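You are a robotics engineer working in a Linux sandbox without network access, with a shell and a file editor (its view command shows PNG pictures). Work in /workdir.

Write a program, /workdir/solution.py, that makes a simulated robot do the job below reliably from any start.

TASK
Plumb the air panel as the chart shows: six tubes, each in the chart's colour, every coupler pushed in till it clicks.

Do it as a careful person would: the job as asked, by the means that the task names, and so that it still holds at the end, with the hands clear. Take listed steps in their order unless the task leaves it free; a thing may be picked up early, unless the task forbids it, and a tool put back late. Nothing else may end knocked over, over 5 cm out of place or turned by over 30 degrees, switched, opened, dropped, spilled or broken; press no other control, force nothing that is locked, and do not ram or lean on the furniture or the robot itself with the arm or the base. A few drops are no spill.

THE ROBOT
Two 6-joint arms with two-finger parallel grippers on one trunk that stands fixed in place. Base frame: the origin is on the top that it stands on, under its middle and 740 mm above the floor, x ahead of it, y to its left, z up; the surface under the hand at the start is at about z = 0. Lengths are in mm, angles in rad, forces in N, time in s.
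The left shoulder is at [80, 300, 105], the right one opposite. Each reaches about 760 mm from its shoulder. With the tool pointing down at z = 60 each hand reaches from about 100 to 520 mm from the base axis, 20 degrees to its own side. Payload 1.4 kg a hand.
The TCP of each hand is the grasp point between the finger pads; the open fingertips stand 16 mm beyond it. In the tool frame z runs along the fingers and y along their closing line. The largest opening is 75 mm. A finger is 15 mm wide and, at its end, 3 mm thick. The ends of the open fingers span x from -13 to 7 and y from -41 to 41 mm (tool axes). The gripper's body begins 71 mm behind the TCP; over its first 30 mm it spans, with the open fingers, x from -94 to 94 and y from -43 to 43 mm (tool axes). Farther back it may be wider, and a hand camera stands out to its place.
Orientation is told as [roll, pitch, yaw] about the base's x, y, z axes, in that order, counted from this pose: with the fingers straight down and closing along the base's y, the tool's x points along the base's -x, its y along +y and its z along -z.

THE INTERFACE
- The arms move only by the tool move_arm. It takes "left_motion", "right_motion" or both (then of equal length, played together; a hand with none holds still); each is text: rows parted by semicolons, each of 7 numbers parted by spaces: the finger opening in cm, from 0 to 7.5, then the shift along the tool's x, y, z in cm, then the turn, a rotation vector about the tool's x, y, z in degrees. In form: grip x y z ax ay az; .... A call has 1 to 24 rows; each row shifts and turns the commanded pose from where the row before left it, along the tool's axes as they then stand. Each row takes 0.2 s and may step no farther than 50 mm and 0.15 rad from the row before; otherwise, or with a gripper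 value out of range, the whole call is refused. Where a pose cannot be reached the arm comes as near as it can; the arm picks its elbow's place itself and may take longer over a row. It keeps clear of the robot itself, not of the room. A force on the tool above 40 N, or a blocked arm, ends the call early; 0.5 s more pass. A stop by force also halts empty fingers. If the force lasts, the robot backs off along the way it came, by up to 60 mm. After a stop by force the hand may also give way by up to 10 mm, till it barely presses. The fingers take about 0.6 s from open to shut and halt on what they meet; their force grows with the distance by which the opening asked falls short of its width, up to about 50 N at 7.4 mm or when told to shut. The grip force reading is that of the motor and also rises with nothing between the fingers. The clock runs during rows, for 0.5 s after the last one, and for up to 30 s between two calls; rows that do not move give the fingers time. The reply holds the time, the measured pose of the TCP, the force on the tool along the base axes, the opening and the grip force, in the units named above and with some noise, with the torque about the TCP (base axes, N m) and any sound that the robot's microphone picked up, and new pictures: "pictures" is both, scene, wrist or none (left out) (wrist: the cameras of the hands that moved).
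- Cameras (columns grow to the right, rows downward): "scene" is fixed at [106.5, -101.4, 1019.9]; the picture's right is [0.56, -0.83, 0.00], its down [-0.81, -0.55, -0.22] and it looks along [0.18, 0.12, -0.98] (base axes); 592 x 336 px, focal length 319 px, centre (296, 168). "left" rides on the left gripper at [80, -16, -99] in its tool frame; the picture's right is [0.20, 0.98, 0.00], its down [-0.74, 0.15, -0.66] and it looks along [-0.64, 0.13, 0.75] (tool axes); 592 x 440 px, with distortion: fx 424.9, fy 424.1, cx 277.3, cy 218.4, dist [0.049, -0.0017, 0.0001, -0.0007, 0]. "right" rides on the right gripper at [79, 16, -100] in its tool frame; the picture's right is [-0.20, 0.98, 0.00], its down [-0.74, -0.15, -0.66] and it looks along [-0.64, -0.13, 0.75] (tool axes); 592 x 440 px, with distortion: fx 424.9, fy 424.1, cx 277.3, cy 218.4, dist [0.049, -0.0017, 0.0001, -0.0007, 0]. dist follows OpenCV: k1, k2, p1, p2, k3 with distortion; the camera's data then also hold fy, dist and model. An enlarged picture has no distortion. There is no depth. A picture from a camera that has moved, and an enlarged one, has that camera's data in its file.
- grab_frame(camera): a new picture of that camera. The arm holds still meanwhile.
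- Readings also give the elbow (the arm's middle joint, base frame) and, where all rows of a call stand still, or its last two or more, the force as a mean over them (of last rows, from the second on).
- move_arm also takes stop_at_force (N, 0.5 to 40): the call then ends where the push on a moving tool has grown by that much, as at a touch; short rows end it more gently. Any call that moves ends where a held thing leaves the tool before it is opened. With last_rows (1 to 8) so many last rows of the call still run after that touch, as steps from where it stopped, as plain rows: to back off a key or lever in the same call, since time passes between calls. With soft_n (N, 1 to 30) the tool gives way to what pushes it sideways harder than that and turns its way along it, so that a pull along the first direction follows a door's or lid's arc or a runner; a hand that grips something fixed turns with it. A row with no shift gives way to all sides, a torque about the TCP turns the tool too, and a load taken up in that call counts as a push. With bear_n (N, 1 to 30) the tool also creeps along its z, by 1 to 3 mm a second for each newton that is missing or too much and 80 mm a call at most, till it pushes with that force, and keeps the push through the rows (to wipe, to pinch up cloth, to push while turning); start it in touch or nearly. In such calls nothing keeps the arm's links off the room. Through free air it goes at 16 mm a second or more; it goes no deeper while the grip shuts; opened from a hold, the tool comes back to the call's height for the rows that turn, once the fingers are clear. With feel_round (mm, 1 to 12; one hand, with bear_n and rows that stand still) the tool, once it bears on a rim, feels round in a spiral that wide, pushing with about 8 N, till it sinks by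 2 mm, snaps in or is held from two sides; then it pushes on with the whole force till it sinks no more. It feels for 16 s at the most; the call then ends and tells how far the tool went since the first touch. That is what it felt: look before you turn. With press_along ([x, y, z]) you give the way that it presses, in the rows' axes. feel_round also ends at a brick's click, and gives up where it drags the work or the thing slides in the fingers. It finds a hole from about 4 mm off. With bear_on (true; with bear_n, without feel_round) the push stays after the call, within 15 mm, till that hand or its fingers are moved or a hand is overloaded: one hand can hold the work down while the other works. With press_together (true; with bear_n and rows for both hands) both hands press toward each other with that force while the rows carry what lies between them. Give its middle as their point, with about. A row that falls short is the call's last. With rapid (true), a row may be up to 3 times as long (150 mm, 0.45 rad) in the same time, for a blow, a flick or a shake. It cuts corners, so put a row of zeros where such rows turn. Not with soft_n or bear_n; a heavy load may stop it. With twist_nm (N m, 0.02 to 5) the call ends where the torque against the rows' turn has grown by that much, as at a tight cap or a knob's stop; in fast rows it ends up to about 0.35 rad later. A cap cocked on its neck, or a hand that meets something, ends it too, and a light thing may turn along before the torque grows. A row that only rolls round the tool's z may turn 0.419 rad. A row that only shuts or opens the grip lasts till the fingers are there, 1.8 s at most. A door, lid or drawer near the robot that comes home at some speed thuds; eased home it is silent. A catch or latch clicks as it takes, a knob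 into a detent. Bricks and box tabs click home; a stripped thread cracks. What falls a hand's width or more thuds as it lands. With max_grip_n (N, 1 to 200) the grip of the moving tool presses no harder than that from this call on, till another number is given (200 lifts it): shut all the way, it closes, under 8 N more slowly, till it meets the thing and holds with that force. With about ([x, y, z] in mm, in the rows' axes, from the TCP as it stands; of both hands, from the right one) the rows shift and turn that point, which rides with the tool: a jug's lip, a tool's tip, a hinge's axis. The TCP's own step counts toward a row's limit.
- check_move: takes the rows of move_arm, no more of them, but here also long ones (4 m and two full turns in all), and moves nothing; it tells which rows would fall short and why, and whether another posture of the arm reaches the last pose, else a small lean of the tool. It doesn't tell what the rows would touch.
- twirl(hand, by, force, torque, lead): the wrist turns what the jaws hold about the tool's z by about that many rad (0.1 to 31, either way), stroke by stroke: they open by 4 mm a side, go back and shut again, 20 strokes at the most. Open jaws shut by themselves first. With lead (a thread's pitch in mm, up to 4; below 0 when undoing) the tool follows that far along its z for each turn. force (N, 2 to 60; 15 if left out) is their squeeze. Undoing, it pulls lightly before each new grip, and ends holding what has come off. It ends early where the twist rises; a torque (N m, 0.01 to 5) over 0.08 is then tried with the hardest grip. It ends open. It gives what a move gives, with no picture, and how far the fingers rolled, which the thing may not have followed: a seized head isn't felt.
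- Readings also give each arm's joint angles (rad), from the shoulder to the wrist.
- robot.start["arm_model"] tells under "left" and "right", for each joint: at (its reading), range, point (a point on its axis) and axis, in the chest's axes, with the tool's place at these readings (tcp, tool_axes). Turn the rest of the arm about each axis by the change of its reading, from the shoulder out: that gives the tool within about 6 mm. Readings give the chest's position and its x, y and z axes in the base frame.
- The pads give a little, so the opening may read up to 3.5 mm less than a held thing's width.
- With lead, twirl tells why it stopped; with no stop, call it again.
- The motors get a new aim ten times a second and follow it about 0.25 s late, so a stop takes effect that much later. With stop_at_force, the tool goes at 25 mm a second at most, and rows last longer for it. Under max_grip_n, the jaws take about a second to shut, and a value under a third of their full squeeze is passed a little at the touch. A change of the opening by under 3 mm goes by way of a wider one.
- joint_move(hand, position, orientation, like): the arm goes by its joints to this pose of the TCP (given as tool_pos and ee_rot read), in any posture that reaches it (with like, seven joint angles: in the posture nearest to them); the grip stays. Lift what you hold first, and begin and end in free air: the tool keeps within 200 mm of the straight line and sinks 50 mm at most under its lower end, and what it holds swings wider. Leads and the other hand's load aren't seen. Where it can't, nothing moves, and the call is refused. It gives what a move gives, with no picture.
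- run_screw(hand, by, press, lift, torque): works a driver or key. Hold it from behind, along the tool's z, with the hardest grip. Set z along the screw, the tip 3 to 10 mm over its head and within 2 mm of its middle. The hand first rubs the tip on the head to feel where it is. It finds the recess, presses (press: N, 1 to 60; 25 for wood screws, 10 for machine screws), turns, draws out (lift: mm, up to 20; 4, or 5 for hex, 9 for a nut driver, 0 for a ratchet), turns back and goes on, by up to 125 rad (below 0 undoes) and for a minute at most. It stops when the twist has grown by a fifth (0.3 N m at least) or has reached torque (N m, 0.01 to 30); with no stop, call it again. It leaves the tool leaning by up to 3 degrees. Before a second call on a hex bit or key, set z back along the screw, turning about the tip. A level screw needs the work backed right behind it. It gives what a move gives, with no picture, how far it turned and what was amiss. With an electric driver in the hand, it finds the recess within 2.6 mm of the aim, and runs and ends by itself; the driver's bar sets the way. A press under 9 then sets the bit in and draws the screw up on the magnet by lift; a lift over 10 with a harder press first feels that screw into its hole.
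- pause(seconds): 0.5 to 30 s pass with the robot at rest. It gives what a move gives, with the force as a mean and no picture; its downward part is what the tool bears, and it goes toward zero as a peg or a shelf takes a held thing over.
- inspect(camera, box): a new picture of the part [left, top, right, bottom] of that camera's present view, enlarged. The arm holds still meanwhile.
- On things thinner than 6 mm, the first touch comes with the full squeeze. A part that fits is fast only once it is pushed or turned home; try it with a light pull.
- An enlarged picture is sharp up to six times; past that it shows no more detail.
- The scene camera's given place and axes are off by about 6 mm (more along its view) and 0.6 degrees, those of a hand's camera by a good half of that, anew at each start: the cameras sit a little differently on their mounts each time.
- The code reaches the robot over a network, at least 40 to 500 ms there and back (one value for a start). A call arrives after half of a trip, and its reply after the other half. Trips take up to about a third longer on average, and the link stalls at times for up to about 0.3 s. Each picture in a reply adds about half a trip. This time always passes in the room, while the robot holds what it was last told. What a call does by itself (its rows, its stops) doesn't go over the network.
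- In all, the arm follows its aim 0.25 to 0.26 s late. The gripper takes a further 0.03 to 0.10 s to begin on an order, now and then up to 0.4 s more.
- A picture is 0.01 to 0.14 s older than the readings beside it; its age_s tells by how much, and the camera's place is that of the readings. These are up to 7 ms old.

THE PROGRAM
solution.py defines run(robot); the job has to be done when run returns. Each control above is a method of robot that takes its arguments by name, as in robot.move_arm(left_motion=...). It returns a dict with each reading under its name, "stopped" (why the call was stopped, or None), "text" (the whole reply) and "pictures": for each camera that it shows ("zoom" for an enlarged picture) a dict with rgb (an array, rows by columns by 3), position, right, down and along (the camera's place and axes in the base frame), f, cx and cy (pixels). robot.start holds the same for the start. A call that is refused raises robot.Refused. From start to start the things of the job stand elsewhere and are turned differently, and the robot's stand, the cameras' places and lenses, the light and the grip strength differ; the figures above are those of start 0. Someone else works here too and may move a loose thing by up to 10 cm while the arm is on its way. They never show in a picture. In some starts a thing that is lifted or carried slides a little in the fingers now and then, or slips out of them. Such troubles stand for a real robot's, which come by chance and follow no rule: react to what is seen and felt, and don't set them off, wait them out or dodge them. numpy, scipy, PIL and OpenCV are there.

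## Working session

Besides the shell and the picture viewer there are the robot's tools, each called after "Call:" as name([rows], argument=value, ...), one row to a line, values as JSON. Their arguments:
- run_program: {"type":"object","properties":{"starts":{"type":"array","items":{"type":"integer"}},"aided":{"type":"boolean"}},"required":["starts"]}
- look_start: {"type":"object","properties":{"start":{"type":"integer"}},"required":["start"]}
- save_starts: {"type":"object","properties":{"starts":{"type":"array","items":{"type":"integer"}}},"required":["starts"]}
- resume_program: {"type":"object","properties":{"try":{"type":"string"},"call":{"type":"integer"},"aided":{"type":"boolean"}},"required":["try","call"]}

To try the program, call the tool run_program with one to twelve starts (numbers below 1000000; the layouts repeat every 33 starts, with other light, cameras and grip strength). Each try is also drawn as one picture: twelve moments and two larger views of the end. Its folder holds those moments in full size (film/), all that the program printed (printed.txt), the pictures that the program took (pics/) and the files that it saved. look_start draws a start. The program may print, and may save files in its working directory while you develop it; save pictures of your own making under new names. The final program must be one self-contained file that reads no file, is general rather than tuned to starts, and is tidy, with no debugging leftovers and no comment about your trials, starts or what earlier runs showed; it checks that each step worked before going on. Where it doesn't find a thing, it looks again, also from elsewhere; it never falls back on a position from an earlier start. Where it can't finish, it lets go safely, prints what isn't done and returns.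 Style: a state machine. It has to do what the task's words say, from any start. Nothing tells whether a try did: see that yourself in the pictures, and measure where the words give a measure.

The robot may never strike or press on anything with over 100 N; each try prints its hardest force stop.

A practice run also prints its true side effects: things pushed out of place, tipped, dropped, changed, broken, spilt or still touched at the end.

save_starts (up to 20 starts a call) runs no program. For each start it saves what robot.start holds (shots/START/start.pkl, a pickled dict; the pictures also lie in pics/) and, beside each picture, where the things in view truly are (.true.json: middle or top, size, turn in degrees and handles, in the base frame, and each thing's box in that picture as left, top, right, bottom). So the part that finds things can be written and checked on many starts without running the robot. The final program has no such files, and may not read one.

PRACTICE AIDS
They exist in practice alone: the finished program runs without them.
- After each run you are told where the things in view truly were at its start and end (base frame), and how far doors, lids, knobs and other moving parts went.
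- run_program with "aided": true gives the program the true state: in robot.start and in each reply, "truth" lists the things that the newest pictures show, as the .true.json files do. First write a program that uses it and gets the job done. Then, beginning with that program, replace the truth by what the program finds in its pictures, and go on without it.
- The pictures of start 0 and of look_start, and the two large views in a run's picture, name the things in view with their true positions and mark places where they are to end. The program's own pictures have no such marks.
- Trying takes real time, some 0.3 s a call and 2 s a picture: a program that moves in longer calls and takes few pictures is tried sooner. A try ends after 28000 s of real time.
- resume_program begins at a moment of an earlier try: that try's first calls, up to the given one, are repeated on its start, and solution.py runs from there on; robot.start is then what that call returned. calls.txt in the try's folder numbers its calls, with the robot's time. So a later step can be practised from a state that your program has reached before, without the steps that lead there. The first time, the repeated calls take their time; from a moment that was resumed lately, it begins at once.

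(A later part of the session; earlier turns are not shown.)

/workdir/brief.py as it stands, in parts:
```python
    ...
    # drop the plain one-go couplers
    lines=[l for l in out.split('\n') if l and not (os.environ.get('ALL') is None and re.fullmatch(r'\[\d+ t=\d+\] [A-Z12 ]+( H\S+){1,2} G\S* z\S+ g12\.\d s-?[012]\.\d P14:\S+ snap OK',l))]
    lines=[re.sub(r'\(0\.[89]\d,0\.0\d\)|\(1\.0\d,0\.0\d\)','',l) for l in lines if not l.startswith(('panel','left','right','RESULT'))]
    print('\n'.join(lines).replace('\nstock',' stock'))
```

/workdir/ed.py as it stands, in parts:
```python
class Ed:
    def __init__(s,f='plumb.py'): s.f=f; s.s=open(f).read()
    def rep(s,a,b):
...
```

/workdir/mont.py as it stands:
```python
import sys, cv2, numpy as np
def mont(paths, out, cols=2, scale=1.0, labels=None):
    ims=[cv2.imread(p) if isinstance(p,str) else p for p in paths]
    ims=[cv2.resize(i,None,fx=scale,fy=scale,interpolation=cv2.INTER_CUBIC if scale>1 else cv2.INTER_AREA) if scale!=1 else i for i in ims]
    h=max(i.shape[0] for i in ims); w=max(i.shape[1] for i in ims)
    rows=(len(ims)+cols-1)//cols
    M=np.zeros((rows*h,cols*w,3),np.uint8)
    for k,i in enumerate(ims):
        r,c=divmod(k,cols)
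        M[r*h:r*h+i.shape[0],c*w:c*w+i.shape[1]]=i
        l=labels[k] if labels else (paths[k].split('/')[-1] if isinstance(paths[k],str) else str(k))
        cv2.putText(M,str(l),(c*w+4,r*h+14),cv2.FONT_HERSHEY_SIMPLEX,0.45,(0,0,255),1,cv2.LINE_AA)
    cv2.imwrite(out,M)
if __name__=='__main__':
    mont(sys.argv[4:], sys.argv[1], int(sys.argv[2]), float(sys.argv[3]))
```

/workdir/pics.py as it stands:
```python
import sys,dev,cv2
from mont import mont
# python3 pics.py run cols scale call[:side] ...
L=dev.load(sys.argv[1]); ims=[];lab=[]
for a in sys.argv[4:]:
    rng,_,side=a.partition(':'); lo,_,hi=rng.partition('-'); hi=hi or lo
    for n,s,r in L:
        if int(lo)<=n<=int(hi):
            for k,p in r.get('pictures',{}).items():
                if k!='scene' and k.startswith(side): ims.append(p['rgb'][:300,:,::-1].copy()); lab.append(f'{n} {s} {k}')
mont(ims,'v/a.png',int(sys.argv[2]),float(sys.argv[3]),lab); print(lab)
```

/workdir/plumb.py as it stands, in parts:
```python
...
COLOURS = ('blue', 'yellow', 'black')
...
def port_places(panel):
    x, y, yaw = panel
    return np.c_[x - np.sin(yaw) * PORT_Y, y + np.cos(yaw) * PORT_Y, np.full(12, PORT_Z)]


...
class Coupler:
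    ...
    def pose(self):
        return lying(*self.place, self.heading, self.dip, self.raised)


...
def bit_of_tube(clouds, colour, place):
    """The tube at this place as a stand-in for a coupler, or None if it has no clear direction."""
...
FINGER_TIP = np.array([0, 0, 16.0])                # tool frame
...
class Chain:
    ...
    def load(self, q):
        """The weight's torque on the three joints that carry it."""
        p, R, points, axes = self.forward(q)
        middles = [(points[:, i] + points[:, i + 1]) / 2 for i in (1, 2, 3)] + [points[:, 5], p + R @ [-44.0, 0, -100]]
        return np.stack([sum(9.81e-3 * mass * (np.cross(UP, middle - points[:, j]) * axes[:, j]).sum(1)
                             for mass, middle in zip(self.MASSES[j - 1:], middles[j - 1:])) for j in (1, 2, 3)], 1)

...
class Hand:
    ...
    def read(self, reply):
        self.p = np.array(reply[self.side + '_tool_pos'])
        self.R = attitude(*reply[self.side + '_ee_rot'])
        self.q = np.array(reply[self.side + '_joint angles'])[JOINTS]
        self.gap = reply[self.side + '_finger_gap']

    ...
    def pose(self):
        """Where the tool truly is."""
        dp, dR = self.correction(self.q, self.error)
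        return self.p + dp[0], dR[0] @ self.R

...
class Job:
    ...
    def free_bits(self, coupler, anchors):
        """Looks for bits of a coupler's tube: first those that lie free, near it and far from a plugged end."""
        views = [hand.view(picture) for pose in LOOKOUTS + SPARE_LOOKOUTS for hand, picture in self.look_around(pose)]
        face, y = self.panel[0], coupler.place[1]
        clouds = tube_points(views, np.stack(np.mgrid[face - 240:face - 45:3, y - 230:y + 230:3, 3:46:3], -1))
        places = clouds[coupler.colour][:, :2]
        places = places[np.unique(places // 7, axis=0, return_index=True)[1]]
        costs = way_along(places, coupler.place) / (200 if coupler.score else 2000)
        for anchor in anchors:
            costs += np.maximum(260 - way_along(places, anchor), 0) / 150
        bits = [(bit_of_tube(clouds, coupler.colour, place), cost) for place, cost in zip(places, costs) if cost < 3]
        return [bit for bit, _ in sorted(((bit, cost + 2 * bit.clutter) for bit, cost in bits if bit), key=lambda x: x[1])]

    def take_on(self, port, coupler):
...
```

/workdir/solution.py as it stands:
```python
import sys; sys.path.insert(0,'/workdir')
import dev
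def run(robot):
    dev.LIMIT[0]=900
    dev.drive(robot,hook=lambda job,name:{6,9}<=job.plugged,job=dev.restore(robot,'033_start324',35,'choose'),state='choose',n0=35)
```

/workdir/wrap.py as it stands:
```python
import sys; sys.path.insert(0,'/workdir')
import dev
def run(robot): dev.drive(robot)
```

```bash
cd /workdir && python3 - <<'E'
s=open('plumb.py').read()
s=s.replace('''        bits = [(bit_of_tube(clouds, coupler.colour, place), cost) for place, cost in zip(places, costs) if cost < 3]
        return [bit for bit, _ in sorted(((bit, cost + 2 * bit.clutter) for bit, cost in bits if bit), key=lambda x: x[1])]
''','''        bits = {bit_of_tube(clouds, coupler.colour, place): cost for place, cost in zip(places, costs) if cost < 3}
        return sorted(filter(None, bits), key=lambda bit: bits[bit] + 2 * bit.clutter)
''')
open('plumb.py','w').write(s)
b=open('brief.py').read()
b=b.replace(r"P14:\S+ snap OK",r"P14:\S+ h\S+ snap OK")
b=b.replace("print('\\n'.join(lines).replace('\\nstock',' stock'))","txt='\\n'.join(lines).replace('\\nstock',' stock')\n    print(re.sub(r' stock .*',lambda m:' stock'+m[0].split(' stock')[-1][:int(os.environ.get('W',0))],txt))")
open('brief.py','w').write(b)
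E
awk 'length>120' plumb.py; python3 -m pyflakes plumb.py 2>/dev/null; cp plumb.py plumb_v9.py; cp wrap.py solution.py
```

```text
(no output)
```

Call:
run_program(starts=[357,334,347,351,333,330,335,337,344,349,359,360], aided=true)

```text
start 357: the program ran to its end; ended at 309 s after 154 calls; force stops 0; side effects: none; picture: runs/041_start357/film.png
truly, at the start (base frame, mm): black air tube middle [243.0, 454.0, 4.0]; black coupler middle [351.0, 436.0, 7.0], turned -117.0 degrees; black coupler middle [322.0, 379.0, 7.0], turned -117.0 degrees; blue air tube middle [280.0, 235.0, 4.0]; blue coupler middle [378.0, 282.0, 7.0], turned -82.0 degrees; blue coupler middle [387.0, 218.0, 7.0], turned -82.0 degrees; yellow air tube middle [247.0, 108.0, 6.0]; yellow coupler middle [346.0, 163.0, 7.0], turned -73.0 degrees; yellow coupler middle [349.0, 105.0, 7.0], turned -73.0 degrees; blue air tube middle [253.0, 38.0, 6.0]; blue coupler middle [356.0, 63.0, 7.0], turned -95.0 degrees; blue coupler middle [359.0, 0.0, 7.0], turned -96.0 degrees; yellow air tube middle [209.0, -132.0, 4.0]; yellow coupler middle [302.0, -76.0, 7.0], turned -76.0 degrees; yellow coupler middle [318.0, -138.0, 7.0], turned -76.0 degrees; black air tube middle [255.0, -212.0, 4.0]
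truly, at the end (base frame, mm): black air tube middle [344.0, 294.0, 28.0]; black coupler middle [435.0, 400.0, 40.0], turned -90.0 degrees; black coupler middle [435.0, 190.0, 40.0], turned -90.0 degrees; blue air tube middle [339.0, 235.0, 21.0]; blue coupler middle [435.0, 320.0, 40.0], turned -90.0 degrees; blue coupler middle [435.0, 150.0, 40.0], turned -90.0 degrees; yellow air tube middle [343.0, 167.0, 26.0]; yellow coupler middle [435.0, 270.0, 40.0], turned -89.0 degrees; yellow coupler middle [435.0, 110.0, 40.0], turned -90.0 degrees; blue air tube middle [347.0, 19.0, 22.0]; blue coupler middle [435.0, 70.0, 40.0], turned -90.0 degrees; blue coupler middle [433.0, -90.0, 40.0], turned -91.0 degrees; yellow air tube middle [338.0, -55.0, 21.0]; yellow coupler middle [434.0, 30.0, 40.0], turned -90.0 degrees; yellow coupler middle [434.0, -140.0, 40.0], turned -91.0 degrees; black air tube middle [344.0, -114.0, 26.0]
RESULT plugged 12 tries [1.  1.  1.  1.  1.  1.  1.  1.  1.  1.1 1.  1. ] calls 154 t 309.1 cpu 24

start 334: the program ran to its end; ended at 271 s after 142 calls; force stops 0; side effects: none; picture: runs/041_start334/film.png
truly, at the start (base frame, mm): black air tube middle [285.0, 282.0, 4.0]; black coupler middle [379.0, 335.0, 7.0], turned -77.0 degrees; black coupler middle [395.0, 273.0, 7.0], turned -76.0 degrees; blue air tube middle [237.0, 194.0, 4.0]; blue coupler middle [345.0, 220.0, 7.0], turned -92.0 degrees; blue coupler middle [338.0, 157.0, 7.0], turned -95.0 degrees; yellow air tube middle [227.0, -11.0, 4.0]; yellow coupler middle [304.0, 67.0, 7.0], turned -62.0 degrees; yellow coupler middle [334.0, 11.0, 7.0], turned -62.0 degrees; blue air tube middle [295.0, 23.0, 11.0]; blue coupler middle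 [394.0, 67.0, 7.0], turned -86.0 degrees; blue coupler middle [399.0, 3.0, 7.0], turned -86.0 degrees; yellow air tube middle [288.0, -232.0, 4.0]; yellow coupler middle [379.0, -172.0, 7.0], turned -73.0 degrees; yellow coupler middle [397.0, -233.0, 7.0], turned -73.0 degrees; black air tube middle [213.0, -304.0, 4.0]
truly, at the end (base frame, mm): black air tube middle [344.0, 195.0, 27.0]; black coupler middle [435.0, 300.0, 40.0], turned -90.0 degrees; black coupler middle [435.0, 90.0, 40.0], turned -90.0 degrees; blue air tube middle [338.0, 135.0, 24.0]; blue coupler middle [435.0, 220.0, 40.0], turned -90.0 degrees; blue coupler middle [435.0, 50.0, 40.0], turned -90.0 degrees; yellow air tube middle [338.0, 90.0, 21.0]; yellow coupler middle [435.0, 170.0, 40.0], turned -90.0 degrees; yellow coupler middle [435.0, 10.0, 40.0], turned -90.0 degrees; blue air tube middle [337.0, -113.0, 27.0]; blue coupler middle [435.0, -30.0, 40.0], turned -90.0 degrees; blue coupler middle [435.0, -190.0, 40.0], turned -90.0 degrees; yellow air tube middle [339.0, -155.0, 22.0]; yellow coupler middle [435.0, -70.0, 40.0], turned -90.0 degrees; yellow coupler middle [435.0, -240.0, 40.0], turned -90.0 degrees; black air tube middle [343.0, -214.0, 28.0]
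RESULT plugged 12 tries [1. 1. 1. 1. 1. 1. 1. 1. 1. 1. 1. 1.] calls 142 t 270.8 cpu 20

start 347: the program ran to its end; ended at 254 s after 150 calls; force stops 0; side effects: none; picture: runs/041_start347/film.png
truly, at the start (base frame, mm): black air tube middle [275.0, 234.0, 4.0]; black coupler middle [346.0, 316.0, 7.0], turned -57.0 degrees; black coupler middle [381.0, 263.0, 7.0], turned -59.0 degrees; blue air tube middle [224.0, 144.0, 6.0]; blue coupler middle [313.0, 195.0, 7.0], turned -80.0 degrees; blue coupler middle [337.0, 144.0, 7.0], turned -77.0 degrees; yellow air tube middle [298.0, 69.0, 4.0]; yellow coupler middle [405.0, 91.0, 7.0], turned -95.0 degrees; yellow coupler middle [399.0, 28.0, 7.0], turned -95.0 degrees; blue air tube middle [282.0, -102.0, 4.0]; blue coupler middle [387.0, -71.0, 7.0], turned -90.0 degrees; blue coupler middle [387.0, -135.0, 7.0], turned -90.0 degrees; yellow air tube middle [220.0, -129.0, 6.0]; yellow coupler middle [322.0, -89.0, 7.0], turned -86.0 degrees; yellow coupler middle [326.0, -153.0, 7.0], turned -87.0 degrees; black air tube middle [293.0, -288.0, 4.0]
truly, at the end (base frame, mm): black air tube middle [344.0, 194.0, 27.0]; black coupler middle [435.0, 300.0, 40.0], turned -90.0 degrees; black coupler middle [435.0, 90.0, 40.0], turned -90.0 degrees; blue air tube middle [339.0, 134.0, 21.0]; blue coupler middle [435.0, 220.0, 40.0], turned -90.0 degrees; blue coupler middle [435.0, 50.0, 39.0], turned -90.0 degrees; yellow air tube middle [337.0, 90.0, 23.0]; yellow coupler middle [435.0, 170.0, 40.0], turned -90.0 degrees; yellow coupler middle [435.0, 10.0, 40.0], turned -90.0 degrees; blue air tube middle [342.0, -130.0, 22.0]; blue coupler middle [435.0, -30.0, 40.0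], turned -89.0 degrees; blue coupler middle [435.0, -190.0, 40.0], turned -89.0 degrees; yellow air tube middle [339.0, -147.0, 23.0]; yellow coupler middle [435.0, -70.0, 40.0], turned -90.0 degrees; yellow coupler middle [434.0, -240.0, 40.0], turned -91.0 degrees; black air tube middle [344.0, -214.0, 27.0]
RESULT plugged 12 tries [1. 1. 1. 1. 1. 1. 1. 1. 1. 1. 1. 1.] calls 150 t 254.2 cpu 18

start 351: the program ran to its end; ended at 275 s after 161 calls; force stops 0; side effects: none; picture: runs/041_start351/film.png
truly, at the start (base frame, mm): black air tube middle [187.0, 310.0, 4.0]; black coupler middle [293.0, 336.0, 7.0], turned -94.0 degrees; black coupler middle [289.0, 272.0, 7.0], turned -94.0 degrees; blue air tube middle [176.0, 120.0, 4.0]; blue coupler middle [266.0, 182.0, 7.0], turned -72.0 degrees; blue coupler middle [285.0, 121.0, 7.0], turned -72.0 degrees; yellow air tube middle [216.0, -16.0, 6.0]; yellow coupler middle [300.0, 61.0, 7.0], turned -60.0 degrees; yellow coupler middle [321.0, -6.0, 8.0], turned -66.0 degrees; blue air tube middle [273.0, -57.0, 4.0]; blue coupler middle [385.0, -60.0, 7.0], turned -108.0 degrees; blue coupler middle [358.0, -120.0, 7.0], turned -105.0 degrees; yellow air tube middle [265.0, -254.0, 4.0]; yellow coupler middle [344.0, -178.0, 7.0], turned -63.0 degrees; yellow coupler middle [373.0, -235.0, 7.0], turned -63.0 degrees; black air tube middle [298.0, -348.0, 4.0]
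truly, at the end (base frame, mm): black air tube middle [344.0, 195.0, 27.0]; black coupler middle [435.0, 300.0, 40.0], turned -90.0 degrees; black coupler middle [435.0, 90.0, 40.0], turned -90.0 degrees; blue air tube middle [338.0, 134.0, 23.0]; blue coupler middle [435.0, 220.0, 40.0], turned -89.0 degrees; blue coupler middle [435.0, 50.0, 40.0], turned -89.0 degrees; yellow air tube middle [338.0, 89.0, 22.0]; yellow coupler middle [435.0, 170.0, 40.0], turned -90.0 degrees; yellow coupler middle [435.0, 10.0, 40.0], turned -90.0 degrees; blue air tube middle [338.0, -110.0, 21.0]; blue coupler middle [435.0, -30.0, 40.0], turned -90.0 degrees; blue coupler middle [435.0, -190.0, 40.0], turned -90.0 degrees; yellow air tube middle [339.0, -155.0, 23.0]; yellow coupler middle [435.0, -70.0, 40.0], turned -90.0 degrees; yellow coupler middle [435.0, -240.0, 40.0], turned -90.0 degrees; black air tube middle [344.0, -214.0, 26.0]
RESULT plugged 12 tries [1. 1. 1. 2. 1. 1. 1. 1. 1. 1. 1. 1.] calls 161 t 275.4 cpu 22

start 333: the program ran to its end; ended at 267 s after 152 calls; force stops 0; side effects: none; picture: runs/041_start333/film.png
truly, at the start (base frame, mm): black air tube middle [302.0, 306.0, 4.0]; black coupler middle [408.0, 329.0, 7.0], turned -95.0 degrees; black coupler middle [403.0, 265.0, 7.0], turned -95.0 degrees; blue air tube middle [265.0, 168.0, 4.0]; blue coupler middle [374.0, 162.0, 7.0], turned -110.0 degrees; blue coupler middle [352.0, 102.0, 7.0], turned -110.0 degrees; yellow air tube middle [237.0, 35.0, 4.0]; yellow coupler middle [346.0, 44.0, 7.0], turned -103.0 degrees; yellow coupler middle [332.0, -19.0, 7.0], turned -103.0 degrees; blue air tube middle [279.0, -99.0, 4.0]; blue coupler middle [380.0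, -59.0, 7.0], turned -85.0 degrees; blue coupler middle [386.0, -122.0, 7.0], turned -85.0 degrees; yellow air tube middle [223.0, -254.0, 4.0]; yellow coupler middle [330.0, -234.0, 7.0], turned -97.0 degrees; yellow coupler middle [323.0, -298.0, 7.0], turned -97.0 degrees; black air tube middle [286.0, -423.0, 4.0]
truly, at the end (base frame, mm): black air tube middle [344.0, 145.0, 27.0]; black coupler middle [435.0, 250.0, 40.0], turned -90.0 degrees; black coupler middle [435.0, 40.0, 40.0], turned -90.0 degrees; blue air tube middle [338.0, 85.0, 21.0]; blue coupler middle [435.0, 170.0, 40.0], turned -90.0 degrees; blue coupler middle [434.0, 0.0, 40.0], turned -90.0 degrees; yellow air tube middle [337.0, 41.0, 23.0]; yellow coupler middle [435.0, 120.0, 40.0], turned -90.0 degrees; yellow coupler middle [435.0, -40.0, 40.0], turned -90.0 degrees; blue air tube middle [338.0, -160.0, 21.0]; blue coupler middle [435.0, -80.0, 40.0], turned -90.0 degrees; blue coupler middle [435.0, -240.0, 40.0], turned -90.0 degrees; yellow air tube middle [339.0, -205.0, 23.0]; yellow coupler middle [435.0, -120.0, 40.0], turned -90.0 degrees; yellow coupler middle [435.0, -290.0, 40.0], turned -90.0 degrees; black air tube middle [344.0, -265.0, 27.0]
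RESULT plugged 12 tries [2. 1. 1. 1. 1. 1. 1. 1. 1. 1. 1. 1.] calls 152 t 267.4 cpu 21

start 330: the program ran to its end; ended at 304 s after 163 calls; force stops 0; side effects: none; picture: runs/041_start330/film.png
truly, at the start (base frame, mm): black air tube middle [247.0, 371.0, 4.0]; black coupler middle [356.0, 369.0, 7.0], turned -108.0 degrees; black coupler middle [337.0, 308.0, 7.0], turned -108.0 degrees; blue air tube middle [179.0, 155.0, 6.0]; blue coupler middle [285.0, 186.0, 7.0], turned -90.0 degrees; blue coupler middle [281.0, 122.0, 8.0], turned -90.0 degrees; yellow air tube middle [272.0, 102.0, 4.0]; yellow coupler middle [380.0, 117.0, 7.0], turned -100.0 degrees; yellow coupler middle [370.0, 54.0, 7.0], turned -99.0 degrees; blue air tube middle [226.0, -80.0, 4.0]; blue coupler middle [328.0, -41.0, 7.0], turned -86.0 degrees; blue coupler middle [333.0, -104.0, 7.0], turned -86.0 degrees; yellow air tube middle [271.0, -228.0, 7.0]; yellow coupler middle [368.0, -184.0, 7.0], turned -83.0 degrees; yellow coupler middle [376.0, -248.0, 7.0], turned -83.0 degrees; black air tube middle [201.0, -239.0, 4.0]
truly, at the end (base frame, mm): black air tube middle [344.0, 195.0, 28.0]; black coupler middle [435.0, 300.0, 40.0], turned -90.0 degrees; black coupler middle [435.0, 90.0, 40.0], turned -90.0 degrees; blue air tube middle [338.0, 136.0, 24.0]; blue coupler middle [435.0, 220.0, 40.0], turned -90.0 degrees; blue coupler middle [435.0, 50.0, 40.0], turned -90.0 degrees; yellow air tube middle [338.0, 90.0, 21.0]; yellow coupler middle [435.0, 170.0, 40.0], turned -90.0 degrees; yellow coupler middle [435.0, 10.0, 40.0], turned -90.0 degrees; blue air tube middle [338.0, -109.0, 21.0]; blue coupler middle [435.0, -30.0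, 40.0], turned -90.0 degrees; blue coupler middle [435.0, -190.0, 40.0], turned -91.0 degrees; yellow air tube middle [340.0, -156.0, 23.0]; yellow coupler middle [435.0, -70.0, 40.0], turned -89.0 degrees; yellow coupler middle [435.0, -240.0, 40.0], turned -90.0 degrees; black air tube middle [344.0, -214.0, 26.0]
RESULT plugged 12 tries [1.  1.  1.  1.  1.1 1.  1.  1.  1.  1.  1.  1. ] calls 163 t 303.6 cpu 24

start 335: the program ran to its end; ended at 334 s after 194 calls; force stops 0; side effects: none; picture: runs/041_start335/film.png
truly, at the start (base frame, mm): black air tube middle [275.0, 324.0, 4.0]; black coupler middle [371.0, 377.0, 7.0], turned -78.0 degrees; black coupler middle [384.0, 315.0, 7.0], turned -78.0 degrees; blue air tube middle [178.0, 112.0, 5.0]; blue coupler middle [286.0, 132.0, 7.0], turned -97.0 degrees; blue coupler middle [276.0, 68.0, 8.0], turned -96.0 degrees; yellow air tube middle [288.0, 68.0, 4.0]; yellow coupler middle [387.0, 115.0, 7.0], turned -82.0 degrees; yellow coupler middle [396.0, 51.0, 7.0], turned -82.0 degrees; blue air tube middle [289.0, -88.0, 4.0]; blue coupler middle [396.0, -65.0, 7.0], turned -95.0 degrees; blue coupler middle [391.0, -128.0, 7.0], turned -95.0 degrees; yellow air tube middle [215.0, -236.0, 4.0]; yellow coupler middle [278.0, -148.0, 7.0], turned -53.0 degrees; yellow coupler middle [317.0, -199.0, 7.0], turned -53.0 degrees; black air tube middle [287.0, -395.0, 4.0]
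truly, at the end (base frame, mm): black air tube middle [344.0, 195.0, 27.0]; black coupler middle [435.0, 300.0, 40.0], turned -90.0 degrees; black coupler middle [435.0, 90.0, 40.0], turned -90.0 degrees; blue air tube middle [338.0, 134.0, 24.0]; blue coupler middle [435.0, 220.0, 40.0], turned -90.0 degrees; blue coupler middle [435.0, 50.0, 40.0], turned -90.0 degrees; yellow air tube middle [338.0, 90.0, 21.0]; yellow coupler middle [435.0, 170.0, 40.0], turned -90.0 degrees; yellow coupler middle [435.0, 10.0, 40.0], turned -90.0 degrees; blue air tube middle [341.0, -97.0, 24.0]; blue coupler middle [435.0, -30.0, 40.0], turned -89.0 degrees; blue coupler middle [435.0, -190.0, 40.0], turned -90.0 degrees; yellow air tube middle [339.0, -156.0, 22.0]; yellow coupler middle [435.0, -71.0, 40.0], turned -88.0 degrees; yellow coupler middle [435.0, -240.0, 40.0], turned -90.0 degrees; black air tube middle [343.0, -214.0, 31.0]
RESULT plugged 12 tries [1. 2. 1. 1. 1. 1. 1. 1. 1. 1. 1. 1.] calls 194 t 334.4 cpu 23

start 337: the program ran to its end; ended at 317 s after 154 calls; force stops 0; side effects: none; picture: runs/041_start337/film.png
truly, at the start (base frame, mm): black air tube middle [264.0, 231.0, 7.0]; black coupler middle [331.0, 306.0, 7.0], turned -66.0 degrees; black coupler middle [379.0, 258.0, 8.0], turned -64.0 degrees; blue air tube middle [292.0, 197.0, 4.0]; blue coupler middle [404.0, 185.0, 7.0], turned -114.0 degrees; blue coupler middle [372.0, 127.0, 7.0], turned -108.0 degrees; yellow air tube middle [275.0, -91.0, 6.0]; yellow coupler middle [374.0, -58.0, 7.0], turned -90.0 degrees; yellow coupler middle [384.0, -121.0, 7.0], turned -92.0 degrees; blue air tube middle [270.0, -125.0, 4.0]; blue coupler middle [376.0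, -90.0, 7.0], turned -89.0 degrees; blue coupler middle [373.0, -154.0, 7.0], turned -89.0 degrees; yellow air tube middle [259.0, -230.0, 4.0]; yellow coupler middle [368.0, -234.0, 7.0], turned -109.0 degrees; yellow coupler middle [347.0, -295.0, 7.0], turned -109.0 degrees; black air tube middle [256.0, -347.0, 4.0]
truly, at the end (base frame, mm): black air tube middle [344.0, 145.0, 26.0]; black coupler middle [435.0, 250.0, 40.0], turned -90.0 degrees; black coupler middle [435.0, 40.0, 40.0], turned -90.0 degrees; blue air tube middle [338.0, 85.0, 23.0]; blue coupler middle [435.0, 170.0, 40.0], turned -90.0 degrees; blue coupler middle [435.0, 0.0, 40.0], turned -90.0 degrees; yellow air tube middle [338.0, 40.0, 21.0]; yellow coupler middle [435.0, 120.0, 40.0], turned -90.0 degrees; yellow coupler middle [435.0, -40.0, 40.0], turned -91.0 degrees; blue air tube middle [338.0, -158.0, 21.0]; blue coupler middle [435.0, -80.0, 40.0], turned -90.0 degrees; blue coupler middle [435.0, -240.0, 40.0], turned -91.0 degrees; yellow air tube middle [339.0, -204.0, 23.0]; yellow coupler middle [435.0, -120.0, 40.0], turned -90.0 degrees; yellow coupler middle [435.0, -290.0, 40.0], turned -90.0 degrees; black air tube middle [344.0, -264.0, 27.0]
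RESULT plugged 12 tries [1. 1. 1. 1. 1. 1. 1. 1. 1. 1. 1. 1.] calls 154 t 316.9 cpu 24

start 344: the program ran to its end; ended at 252 s after 142 calls; force stops 0; side effects: none; picture: runs/041_start344/film.png
truly, at the start (base frame, mm): black air tube middle [244.0, 358.0, 4.0]; black coupler middle [352.0, 344.0, 7.0], turned -115.0 degrees; black coupler middle [326.0, 285.0, 7.0], turned -115.0 degrees; blue air tube middle [192.0, 143.0, 4.0]; blue coupler middle [292.0, 186.0, 7.0], turned -84.0 degrees; blue coupler middle [299.0, 123.0, 7.0], turned -84.0 degrees; yellow air tube middle [302.0, 82.0, 4.0]; yellow coupler middle [402.0, 133.0, 7.0], turned -87.0 degrees; yellow coupler middle [406.0, 69.0, 7.0], turned -87.0 degrees; blue air tube middle [261.0, -66.0, 4.0]; blue coupler middle [366.0, -36.0, 7.0], turned -91.0 degrees; blue coupler middle [365.0, -100.0, 7.0], turned -91.0 degrees; yellow air tube middle [238.0, -253.0, 4.0]; yellow coupler middle [311.0, -173.0, 7.0], turned -59.0 degrees; yellow coupler middle [344.0, -228.0, 7.0], turned -59.0 degrees; black air tube middle [294.0, -256.0, 11.0]
truly, at the end (base frame, mm): black air tube middle [344.0, 195.0, 26.0]; black coupler middle [435.0, 300.0, 40.0], turned -90.0 degrees; black coupler middle [435.0, 90.0, 40.0], turned -90.0 degrees; blue air tube middle [338.0, 134.0, 23.0]; blue coupler middle [435.0, 220.0, 40.0], turned -89.0 degrees; blue coupler middle [435.0, 50.0, 40.0], turned -90.0 degrees; yellow air tube middle [338.0, 83.0, 21.0]; yellow coupler middle [435.0, 170.0, 40.0], turned -90.0 degrees; yellow coupler middle [435.0, 10.0, 40.0], turned -90.0 degrees; blue air tube middle [338.0, -110.0, 21.0]; blue coupler middle [435.0, -30.0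, 40.0], turned -90.0 degrees; blue coupler middle [435.0, -190.0, 40.0], turned -90.0 degrees; yellow air tube middle [338.0, -155.0, 24.0]; yellow coupler middle [435.0, -70.0, 40.0], turned -90.0 degrees; yellow coupler middle [435.0, -240.0, 40.0], turned -90.0 degrees; black air tube middle [344.0, -214.0, 30.0]
RESULT plugged 12 tries [1. 1. 1. 1. 1. 1. 1. 1. 1. 1. 1. 1.] calls 142 t 252.2 cpu 21

start 349: the program ran to its end; ended at 339 s after 199 calls; force stops 0; side effects: none; picture: runs/041_start349/film.png
truly, at the start (base frame, mm): black air tube middle [241.0, 263.0, 5.0]; black coupler middle [316.0, 343.0, 7.0], turned -60.0 degrees; black coupler middle [346.0, 287.0, 7.0], turned -61.0 degrees; blue air tube middle [252.0, 205.0, 6.0]; blue coupler middle [356.0, 238.0, 8.0], turned -89.0 degrees; blue coupler middle [356.0, 175.0, 7.0], turned -89.0 degrees; yellow air tube middle [225.0, 53.0, 6.0]; yellow coupler middle [331.0, 77.0, 7.0], turned -95.0 degrees; yellow coupler middle [326.0, 13.0, 8.0], turned -94.0 degrees; blue air tube middle [303.0, -10.0, 4.0]; blue coupler middle [409.0, 18.0, 7.0], turned -92.0 degrees; blue coupler middle [406.0, -46.0, 7.0], turned -92.0 degrees; yellow air tube middle [274.0, -168.0, 4.0]; yellow coupler middle [380.0, -140.0, 7.0], turned -93.0 degrees; yellow coupler middle [377.0, -204.0, 7.0], turned -93.0 degrees; black air tube middle [297.0, -333.0, 4.0]
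truly, at the end (base frame, mm): black air tube middle [346.0, 190.0, 33.0]; black coupler middle [435.0, 300.0, 40.0], turned -90.0 degrees; black coupler middle [435.0, 90.0, 40.0], turned -91.0 degrees; blue air tube middle [357.0, 126.0, 30.0]; blue coupler middle [435.0, 219.0, 40.0], turned -88.0 degrees; blue coupler middle [435.0, 50.0, 40.0], turned -90.0 degrees; yellow air tube middle [338.0, 89.0, 22.0]; yellow coupler middle [435.0, 170.0, 40.0], turned -90.0 degrees; yellow coupler middle [435.0, 10.0, 40.0], turned -90.0 degrees; blue air tube middle [337.0, -110.0, 23.0]; blue coupler middle [435.0, -30.0, 40.0], turned -90.0 degrees; blue coupler middle [435.0, -190.0, 40.0], turned -90.0 degrees; yellow air tube middle [339.0, -154.0, 21.0]; yellow coupler middle [435.0, -70.0, 40.0], turned -90.0 degrees; yellow coupler middle [435.0, -240.0, 40.0], turned -90.0 degrees; black air tube middle [344.0, -214.0, 27.0]
RESULT plugged 12 tries [1.  1.  1.  1.1 1.  2.  1.  1.  1.  1.  1.  1. ] calls 199 t 338.8 cpu 37

start 359: the program ran to its end; ended at 353 s after 159 calls; force stops 0; side effects: none; picture: runs/041_start359/film.png
truly, at the start (base frame, mm): black air tube middle [188.0, 189.0, 5.0]; black coupler middle [277.0, 267.0, 8.0], turned -62.0 degrees; black coupler middle [297.0, 172.0, 7.0], turned -78.0 degrees; blue air tube middle [291.0, 252.0, 4.0]; blue coupler middle [398.0, 230.0, 7.0], turned -119.0 degrees; blue coupler middle [366.0, 174.0, 7.0], turned -117.0 degrees; yellow air tube middle [262.0, 112.0, 4.0]; yellow coupler middle [377.0, 109.0, 7.0], turned -119.0 degrees; yellow coupler middle [345.0, 54.0, 7.0], turned -119.0 degrees; blue air tube middle [266.0, -42.0, 4.0]; blue coupler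 middle [374.0, -24.0, 7.0], turned -97.0 degrees; blue coupler middle [366.0, -87.0, 7.0], turned -97.0 degrees; yellow air tube middle [221.0, -210.0, 4.0]; yellow coupler middle [326.0, -182.0, 7.0], turned -92.0 degrees; yellow coupler middle [324.0, -246.0, 7.0], turned -92.0 degrees; black air tube middle [282.0, -398.0, 4.0]
truly, at the end (base frame, mm): black air tube middle [345.0, 195.0, 23.0]; black coupler middle [435.0, 300.0, 40.0], turned -90.0 degrees; black coupler middle [435.0, 90.0, 40.0], turned -90.0 degrees; blue air tube middle [338.0, 135.0, 24.0]; blue coupler middle [435.0, 220.0, 40.0], turned -90.0 degrees; blue coupler middle [435.0, 50.0, 40.0], turned -90.0 degrees; yellow air tube middle [339.0, 79.0, 20.0]; yellow coupler middle [435.0, 170.0, 40.0], turned -90.0 degrees; yellow coupler middle [435.0, 10.0, 40.0], turned -90.0 degrees; blue air tube middle [338.0, -110.0, 21.0]; blue coupler middle [435.0, -30.0, 40.0], turned -90.0 degrees; blue coupler middle [435.0, -190.0, 40.0], turned -90.0 degrees; yellow air tube middle [339.0, -156.0, 23.0]; yellow coupler middle [435.0, -70.0, 40.0], turned -90.0 degrees; yellow coupler middle [435.0, -240.0, 40.0], turned -90.0 degrees; black air tube middle [344.0, -215.0, 26.0]
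RESULT plugged 12 tries [1.  1.  1.  1.1 1.  1.  1.  1.  1.  1.  1.  1. ] calls 159 t 352.4 cpu 22

start 360: the program ran to its end; ended at 355 s after 184 calls; force stops 0; side effects: none; picture: runs/041_start360/film.png
truly, at the start (base frame, mm): black air tube middle [190.0, 147.0, 5.0]; black coupler middle [285.0, 202.0, 8.0], turned -78.0 degrees; black coupler middle [299.0, 138.0, 7.0], turned -77.0 degrees; blue air tube middle [287.0, 205.0, 4.0]; blue coupler middle [396.0, 208.0, 7.0], turned -105.0 degrees; blue coupler middle [379.0, 146.0, 7.0], turned -105.0 degrees; yellow air tube middle [276.0, 24.0, 4.0]; yellow coupler middle [378.0, 64.0, 7.0], turned -85.0 degrees; yellow coupler middle [383.0, 1.0, 7.0], turned -85.0 degrees; blue air tube middle [257.0, -159.0, 4.0]; blue coupler middle [355.0, -111.0, 7.0], turned -81.0 degrees; blue coupler middle [365.0, -174.0, 7.0], turned -81.0 degrees; yellow air tube middle [271.0, -272.0, 4.0]; yellow coupler middle [370.0, -235.0, 7.0], turned -82.0 degrees; yellow coupler middle [379.0, -299.0, 7.0], turned -82.0 degrees; black air tube middle [196.0, -338.0, 4.0]
truly, at the end (base frame, mm): black air tube middle [345.0, 145.0, 21.0]; black coupler middle [435.0, 250.0, 40.0], turned -90.0 degrees; black coupler middle [435.0, 40.0, 40.0], turned -91.0 degrees; blue air tube middle [338.0, 86.0, 25.0]; blue coupler middle [435.0, 170.0, 40.0], turned -90.0 degrees; blue coupler middle [435.0, 0.0, 40.0], turned -91.0 degrees; yellow air tube middle [338.0, 41.0, 22.0]; yellow coupler middle [435.0, 120.0, 40.0], turned -90.0 degrees; yellow coupler middle [435.0, -40.0, 40.0], turned -90.0 degrees; blue air tube middle [338.0, -159.0, 21.0]; blue coupler middle [435.0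, -80.0, 40.0], turned -90.0 degrees; blue coupler middle [435.0, -240.0, 40.0], turned -91.0 degrees; yellow air tube middle [339.0, -200.0, 23.0]; yellow coupler middle [435.0, -120.0, 40.0], turned -90.0 degrees; yellow coupler middle [435.0, -290.0, 40.0], turned -90.0 degrees; black air tube middle [344.0, -265.0, 27.0]
RESULT plugged 12 tries [3. 1. 1. 2. 1. 1. 1. 1. 1. 1. 1. 1.] calls 184 t 354.3 cpu 35
```

```bash
cd /workdir && python3 brief.py $(ls runs | grep ^041) | cut -c1-250
```

```text
===== 041_start330
[0 t=0] survey stock
[76 t=145] 1A H313,95/-3(0.77,0.04)dip4
[79 t=149] scan stock
[95 t=181] 1A H307,78/-46(0.9,0.18) H306,76/-48(0.89,0.17) G(0,14,0) z2.9 g13.7 s1.0 P14:15,0,0 h3 snap OK
[132 t=248] X none H303,-209/0(0.79,0.17)~ G(-28,14,-19) z-0.2 g13.0 s0.0 P14:14,0,1 h-7 snap OK
[160 t=297] check_ports
[162 t=301] finish
[163 t=304] report
===== 041_start333
[0 t=0] survey stock
[72 t=131] 1A H366,92/-20(0.66,0.26) G(7,-21,0) z1.5 g13.0 s1.0 P14:15,0,-1 h30 P19:16,1,-1 h32 P19, -0.14:18,0,0 h-9 snap OK
[130 t=232] OUT none none~ none~
[136 t=237] scan stock
[139 t=243] OUT H391,211/42(0.95,0.0) G z-0.4 g13.0 s-1.0 P14:16,0,1 h-15 snap OK
[149 t=262] check_ports
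[151 t=265] finish
[152 t=267] report
===== 041_start334
[0 t=0] survey stock
[16 t=37] 2A H393,74/48 H393,77/48 G z0.4 g13.1 s0.0 P14:17,0,0 h1 snap OK
[139 t=264] check_ports
[141 t=268] finish
[142 t=271] report
===== 041_start335
[0 t=0] survey stock
[49 t=87] SIDE A H303,121/-3(0.63,0.29) G(-14,21,-14) z0.4 g12.9 s4.0 P14:-1,0,-9 h-12 P14:-1,0,-1 h1 P14:-1,0,0 h-2 P14:-1,0,-11 h4 P14:-1,6,-3 h-1 P14:5,-3,0 h-3 P14:4,0,9 h3
[83 t=144] lay_down
[85 t=146] let_go
[86 t=149] scan stock
[99 t=174] 2B H282,-148/37 G(-14,0,0) z1.9 g12.9 s4.5 P14:3,-6,-6 h0 P14:6,-3,0 h4 snap OK
[191 t=328] check_ports
[193 t=332] finish
[194 t=334] report
===== 041_start337
[0 t=0] survey stock
[7 t=15] scan stock
[43 t=97] 1B H405,-123/-46(-0.47,-0.4)dip10 H403,-123/-45(-0.6,0) G(0,-7,0) z2.2 g12.5 s0.5 P14:9,3,0 h6 P19:11,3,0 h2 P19, -0.14:14,3,0 h8 snap OK
[151 t=310] check_ports
[153 t=314] finish
[154 t=317] report
===== 041_start344
[0 t=0] survey stock
[61 t=109] SIDE A H288,203/68(1.0,0.01) H284,203/67 G z1.2 g13.0 s1.5 P14:17,1,-1 h-15 snap OK
[117 t=206] P H306,295/-22(0.95,0.0) G z1. g13.3 s0.5 P14:19,2,0 h-6 snap OK
[128 t=225] OUT H330,326/62 H330,328/66(0.94,0.0) G z0.4 g13.0 s0.5 P14:15,0,0 h-10 snap OK
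[139 t=246] check_ports
[141 t=250] finish
[142 t=252] report
===== 041_start347
[0 t=0] survey stock
[46 t=84] 1A H332,153/15(0.45,0.36) H330,152/16(0.44,0.43)~ H332,152/18(0.61,0.23)dip4~ G(0,-21,0) z1.4 g12.8 s-0.5 P14:15,3,-1 h-9 P19:20,4,0 h-13 snap OK
[76 t=130] END B H329,-144/8(0.73,0.19) G(0,21,0) z2.2 g12.8 s2.5 P14:12,-1,-1 h-36 P19:17,0,0 h-37 snap OK
[147 t=248] check_ports
[149 t=252] finish
[150 t=254] report
===== 041_start349
[0 t=0] survey stock
[39 t=70] 1B none none~ H339,-63/-80(1.03,0.0)dip-4~ H322,-79/-70 H327,-74/-72 G z-0.6 g13.3 s-2.0 P14:20,3,0 h25 P19:21,5,0 h26 P19, -0.14:24,5,2 h33 P19, 0.12:19,6,0 h50 P14:17,4,7 h1 P19:19,6,5 h0 P19, -0.14:24,4,3 h26 P19, 0.12:19,6,0 h33
[66 t=112] lay_down
[68 t=114] let_go
[69 t=117] scan stock
[125 t=216] 1A none none~ H373,164/-5(0.66,0.22)~ H371,163/-5(0.51,0.36) H371,163/-5(0.44,0.42)~ H372,164/-5(0.75,0.23)~ G(0,-21,0) z2.6 g12.8 s-0.5 P14:15,3,1 h-11 snap OK
[147 t=241] P H332,274/62(0.95,0.0)
[149 t=243] scan stock
[173 t=288] P H332,275/66(0.89,0.0) G z-0.3 g12.8 s-0.5 P14:5,7,-3 h-2 P14:14,2,2 h-31 snap OK
[196 t=333] check_ports
[198 t=336] finish
[199 t=339] report
===== 041_start351
[0 t=0] survey stock
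[7 t=11] SIDE B H308,64/31 G z0.5 g13.0 s1.0 P14:19,0,0 h-39 snap OK
[76 t=133] 1A H294,124/19(0.68,0.25) G(-7,14,-7) z2.8 g13.0 s2.0 P14:15,0,0 h-1 snap OK
[89 t=154] SIDE A H282,191/77 H280,193/76(-0.47,-0.4) G z0.9 g13.0 s0.0 P14:20,0,0 h-46 P19:22,0,-1 h33 snap OK
[101 t=176] P H294,276/-2(0.95,0.0) >> call 105 left hand out of reach, approached as far as the arm can: row 1 (row 1: the arm would meet the robot's body; short by 11.0 mm and 0.017 r G z50.5 g0.0
[106 t=180] let_go
[107 t=182] scan stock
[145 t=248] P H334,212/-48(0.97,0.0) H334,211/-50(0.95,0.0) G(-35,35,0) z0.1 g13.0 s1.0 P14:17,0,0 h5 snap OK
[158 t=269] check_ports
[160 t=273] finish
[161 t=275] report
===== 041_start357
[0 t=0] survey stock
[33 t=67] END A H335,19/-46
[36 t=72] scan stock
[71 t=146] END B H329,-138/-61 H325,-144/-59 G z1.4 g12.9 s0.5 P14:18,-1,-2 h27 P19:18,-2,-1 h15 P19, -0.14:20,-1,0 h-5 snap OK
[151 t=302] check_ports
[153 t=306] finish
[154 t=309] report
===== 041_start359
[0 t=0] survey stock
[98 t=215] P H312,144/27(0.81,0.1)
[101 t=220] scan stock
[124 t=276] OUT H318,166/8(0.74,0.38) G(-35,35,-23) z1.9 g12.9 s3.0 P14:13,0,-1 h-7 snap OK
[137 t=305] P H322,137/-56(0.8,0.03)dip-4 H324,138/-57(0.9,0.01)dip-4 G(-21,-7,0) z0.9 g12.8 s-1.0 P14:6,2,0 h4 P14:11,2,3 h-6 P19:13,2,4 h-7 P19, -0.14:16,2,4 h-13 snap OK
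[156 t=344] check_ports
[158 t=349] finish
[159 t=352] report
===== 041_start360
[0 t=0] survey stock
[87 t=169] SIDE A H394,221/34 H394,224/35 G z-0.7 g13.0 s-11.5 P14:4,3,10 h-4 P14:16,2,1 h-11 snap OK
[101 t=198] P H305,109/52(0.31,0.18)dip10 H324,115/25(0.66,0.11)~
[105 t=202] scan stock
[128 t=254] OUT H331,135/7(0.72,0.34)dip4 G(-35,35,-35) z3.1 g0.0
[135 t=265] let_go
[136 t=268] scan stock
[139 t=276] OUT H323,117/43(0.36,0.51)dip10 H338,121/-8(0.69,0.13)dip-5~
[143 t=282] scan stock
[148 t=294] P H342,105/26(0.42,0.44) H341,110/-14(0.05,0.4)dip11~ H340,103/25(0.85,0.32)~ G(0,-21,0) z1.2 g12.9 s1.0 P14:16,2,-1 h-11 snap OK
[181 t=348] check_ports
[183 t=351] finish
[184 t=354] report
```

```bash
cd /workdir && grep -A22 "^\[49 t=87\] approach" runs/041_start335/log.txt | cut -c1-120; python3 pics.py 041_start335 3 1.0 50-60 100-108; grep -A12 "approach 1B" runs/041_start349/log.txt | head -22 | cut -c1-120
```

```text
[49 t=87] approach SIDE A
   hover [303.6 121.1] -3.7 0.63 0.29 (-0.47, 0) dip 0  
   T [296.0, 126.0, 7.0] -2.0 90
[53 t=89] grasp 
   grip (-14, 21, -14) [-0.9 -0.9  0.4] 12.9
[57 t=96] carry 
   held [-8.9  0.  17. ] slid 4.0
   T [394.0, 221.0, 42.0] 9.0 91
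[58 t=98] insert 
   before [-8.8 -0.1 -4.6]
   push (12, 14) [-1.4  0.7 -9. ] [-14.1, -0.6, 3.3] h-12 
   before [-6.7 -0.2  0.6]
   push (12, 14) [-1.3  0.9 -1.2] [-22.1, -0.5, 4.1] h1 
   before [-6.6 -0.5  5.3]
   push (12, 14) [-1.4 -0.1  0.5] [-20.9, 0.8, 1.6] h-2 
   before [-7.  -0.6 -4.9]
   push (12, 14) [ -1.4   0.7 -11.4] [-20.5, -0.1, 4.8] h4 
   before [-6.4  5.5 -0.4]
   push (12, 14) [-1.8  6.7 -3.6] [-21.0, 0.7, 1.6] h-1 
   before [-6.7 -3.7  1.2]
   push (12, 14) [ 5.4 -3.7 -0.8] [-19.6, 1.7, -1.2] h-3 
   before [-22.4   1.2   9.3]
   push (12, 14) [ 4.6 -0.   9.9] [-20.4, 1.1, 4.3] h3 
['51 approach left', '58 carry left', '101 approach right', '108 carry right']
[39 t=70] approach 1B
   none
   none~
   hover [339.7 -63.5] -80.7 1.03 0.0 (-0.47, 0) dip -4  ~
   hover [322.4 -79.4] -70.7 0.97 0.01 (-0.47, 0) dip 0  
   hover [327.7 -74.5] -72.9 0.99 0.01 (-0.47, 0) dip -1  
   T [327.0, -67.0, 18.0] -75.0 86
[51 t=82] grasp 
   grip (0, 0, 0) [-1.1 -0.2 -0.6] 13.3
[53 t=86] carry 
   held [-8.6  0.  15.9] slid -2.0
   T [378.0, 10.0, 45.0] -2.0 80
[54 t=90] insert 
--
[78 t=139] approach 1B
   hover [324.6  18.5] -50.7 0.96 0.02 (-0.47, 0) dip 0  
   T [332.0, 11.0, 7.0] -53.0 90
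[82 t=143] grasp 
   grip (0, 0, 0) [-0.3  0.3  0.6] 12.8
[84 t=147] carry 
   held [-8.3  0.  17. ] slid 0.5
   T [392.0, 11.0, 39.0] 0.0 90
```

View /workdir/v/a.png

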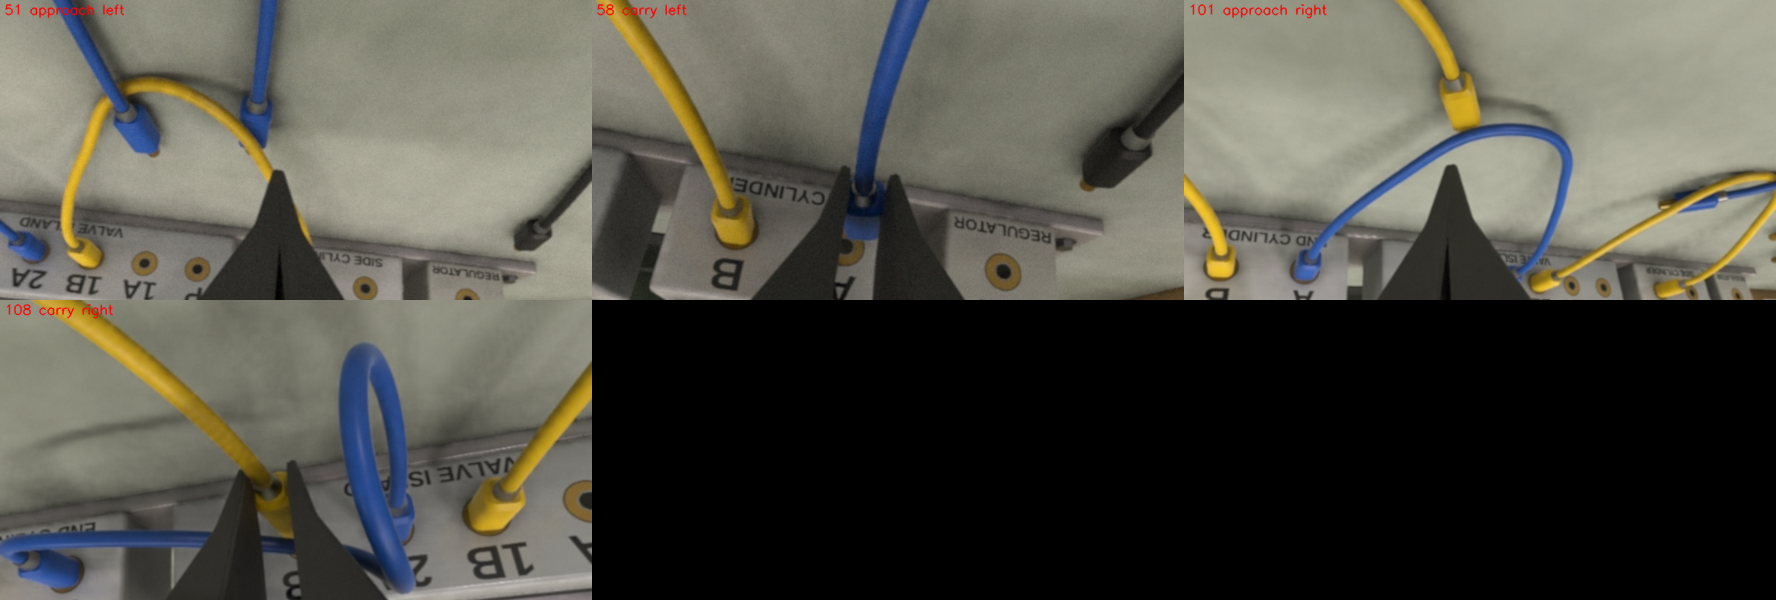

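```bash
cd /workdir && cat > stations.py <<'E'
import pickle,sys,numpy as np,glob,os
from plumb import *
out=[]
for run in [os.path.basename(p) for pat in sys.argv[1:] for p in sorted(glob.glob('runs/'+pat))]:
    try: L=pickle.load(open(f'runs/{run}/log.pkl','rb')); S=pickle.load(open(f'runs/{run}/saves.pkl','rb'))
    except Exception: continue
    seat=[t['centre'][0] for n,s_,x in L[-12:] for t in (x.get('truth') or []) if 'coupler' in t['name'] and abs(t['centre'][2]-40)<1.5 and t['centre'][0]>415]
    if len(seat)<4: continue
    face=np.percentile(seat,70)+10
    for i,(n,s,x) in enumerate(L):
        if s!='carry' or not x.get('truth') or (n,'insert') not in S: continue
        d=pickle.loads(S[n,'insert']); h=d['hand']; h.read(x); p,Rm=h.pose()
        T=[t for t in x['truth'] if t['name']==COLOURS[d['target'].colour]+' coupler']
        if not T: continue
        t=min(T,key=lambda t:np.linalg.norm(t['centre']-p)); c=np.array(t['centre'],float); c[0]+=port_places(d['panel'])[d['port'],0]-face
        if np.linalg.norm(c-p)>35: continue
        j=i+1
        while j<len(L) and L[j][1] in('insert','retake'): j+=1
        out.append((*(p+Rm@FINGER_TIP-c)[[0,2]],abs((t['yaw']+180)%180-90),j-i-1,j<len(L) and L[j][1]!='release',any(d['berth']),d['berth'][0]))
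A=np.array(out,float); print(len(A),A[:,0].mean().round(1),A[:,0].std().round(1))
print('station n |yaw| >4deg calls>5 failed')
for lo in range(-16,6,2):
    m=(A[:,0]>=lo)&(A[:,0]<lo+2)
    if m.any(): print(lo,m.sum(),A[m,2].mean().round(1),(A[m,2]>4).sum(),(A[m,3]>5).sum(),int(A[m,4].sum()))
for nm,m in (('no berth',A[:,5]==0),('behind',(A[:,6]<0)),('beside/ahead',(A[:,5]==1)&(A[:,6]>=0))): print(nm,m.sum(),A[m,0].mean().round(1),A[m,0].std().round(1))
E
python3 stations.py '041_*'; python3 stations.py '02[3-9]_*' '03[23]_*'
```

```text
122 -6.8 2.3
station n |yaw| >4deg calls>5 failed
-16 2 9.5 2 2 1
-12 3 0.7 0 0 0
-10 27 0.4 0 1 0
-8 53 0.4 0 0 0
-6 28 0.4 0 0 0
-4 6 0.2 0 0 0
-2 2 1.0 0 0 0
4 1 2.0 0 1 1
no berth 85 -6.7 2.1
behind 28 -7.6 2.5
beside/ahead 9 -5.6 2.2
807 -5.2 2.1
station n |yaw| >4deg calls>5 failed
-14 4 2.2 0 1 0
-12 3 4.0 1 1 0
-10 39 0.7 1 5 0
-8 233 0.5 1 6 0
-6 332 0.4 0 3 0
-4 142 0.5 0 3 1
-2 41 0.4 0 4 2
0 6 0.3 0 2 2
2 4 0.5 0 3 3
4 2 1.5 0 2 2
no berth 566 -5.3 1.8
behind 166 -5.5 2.5
beside/ahead 75 -3.4 2.4
```

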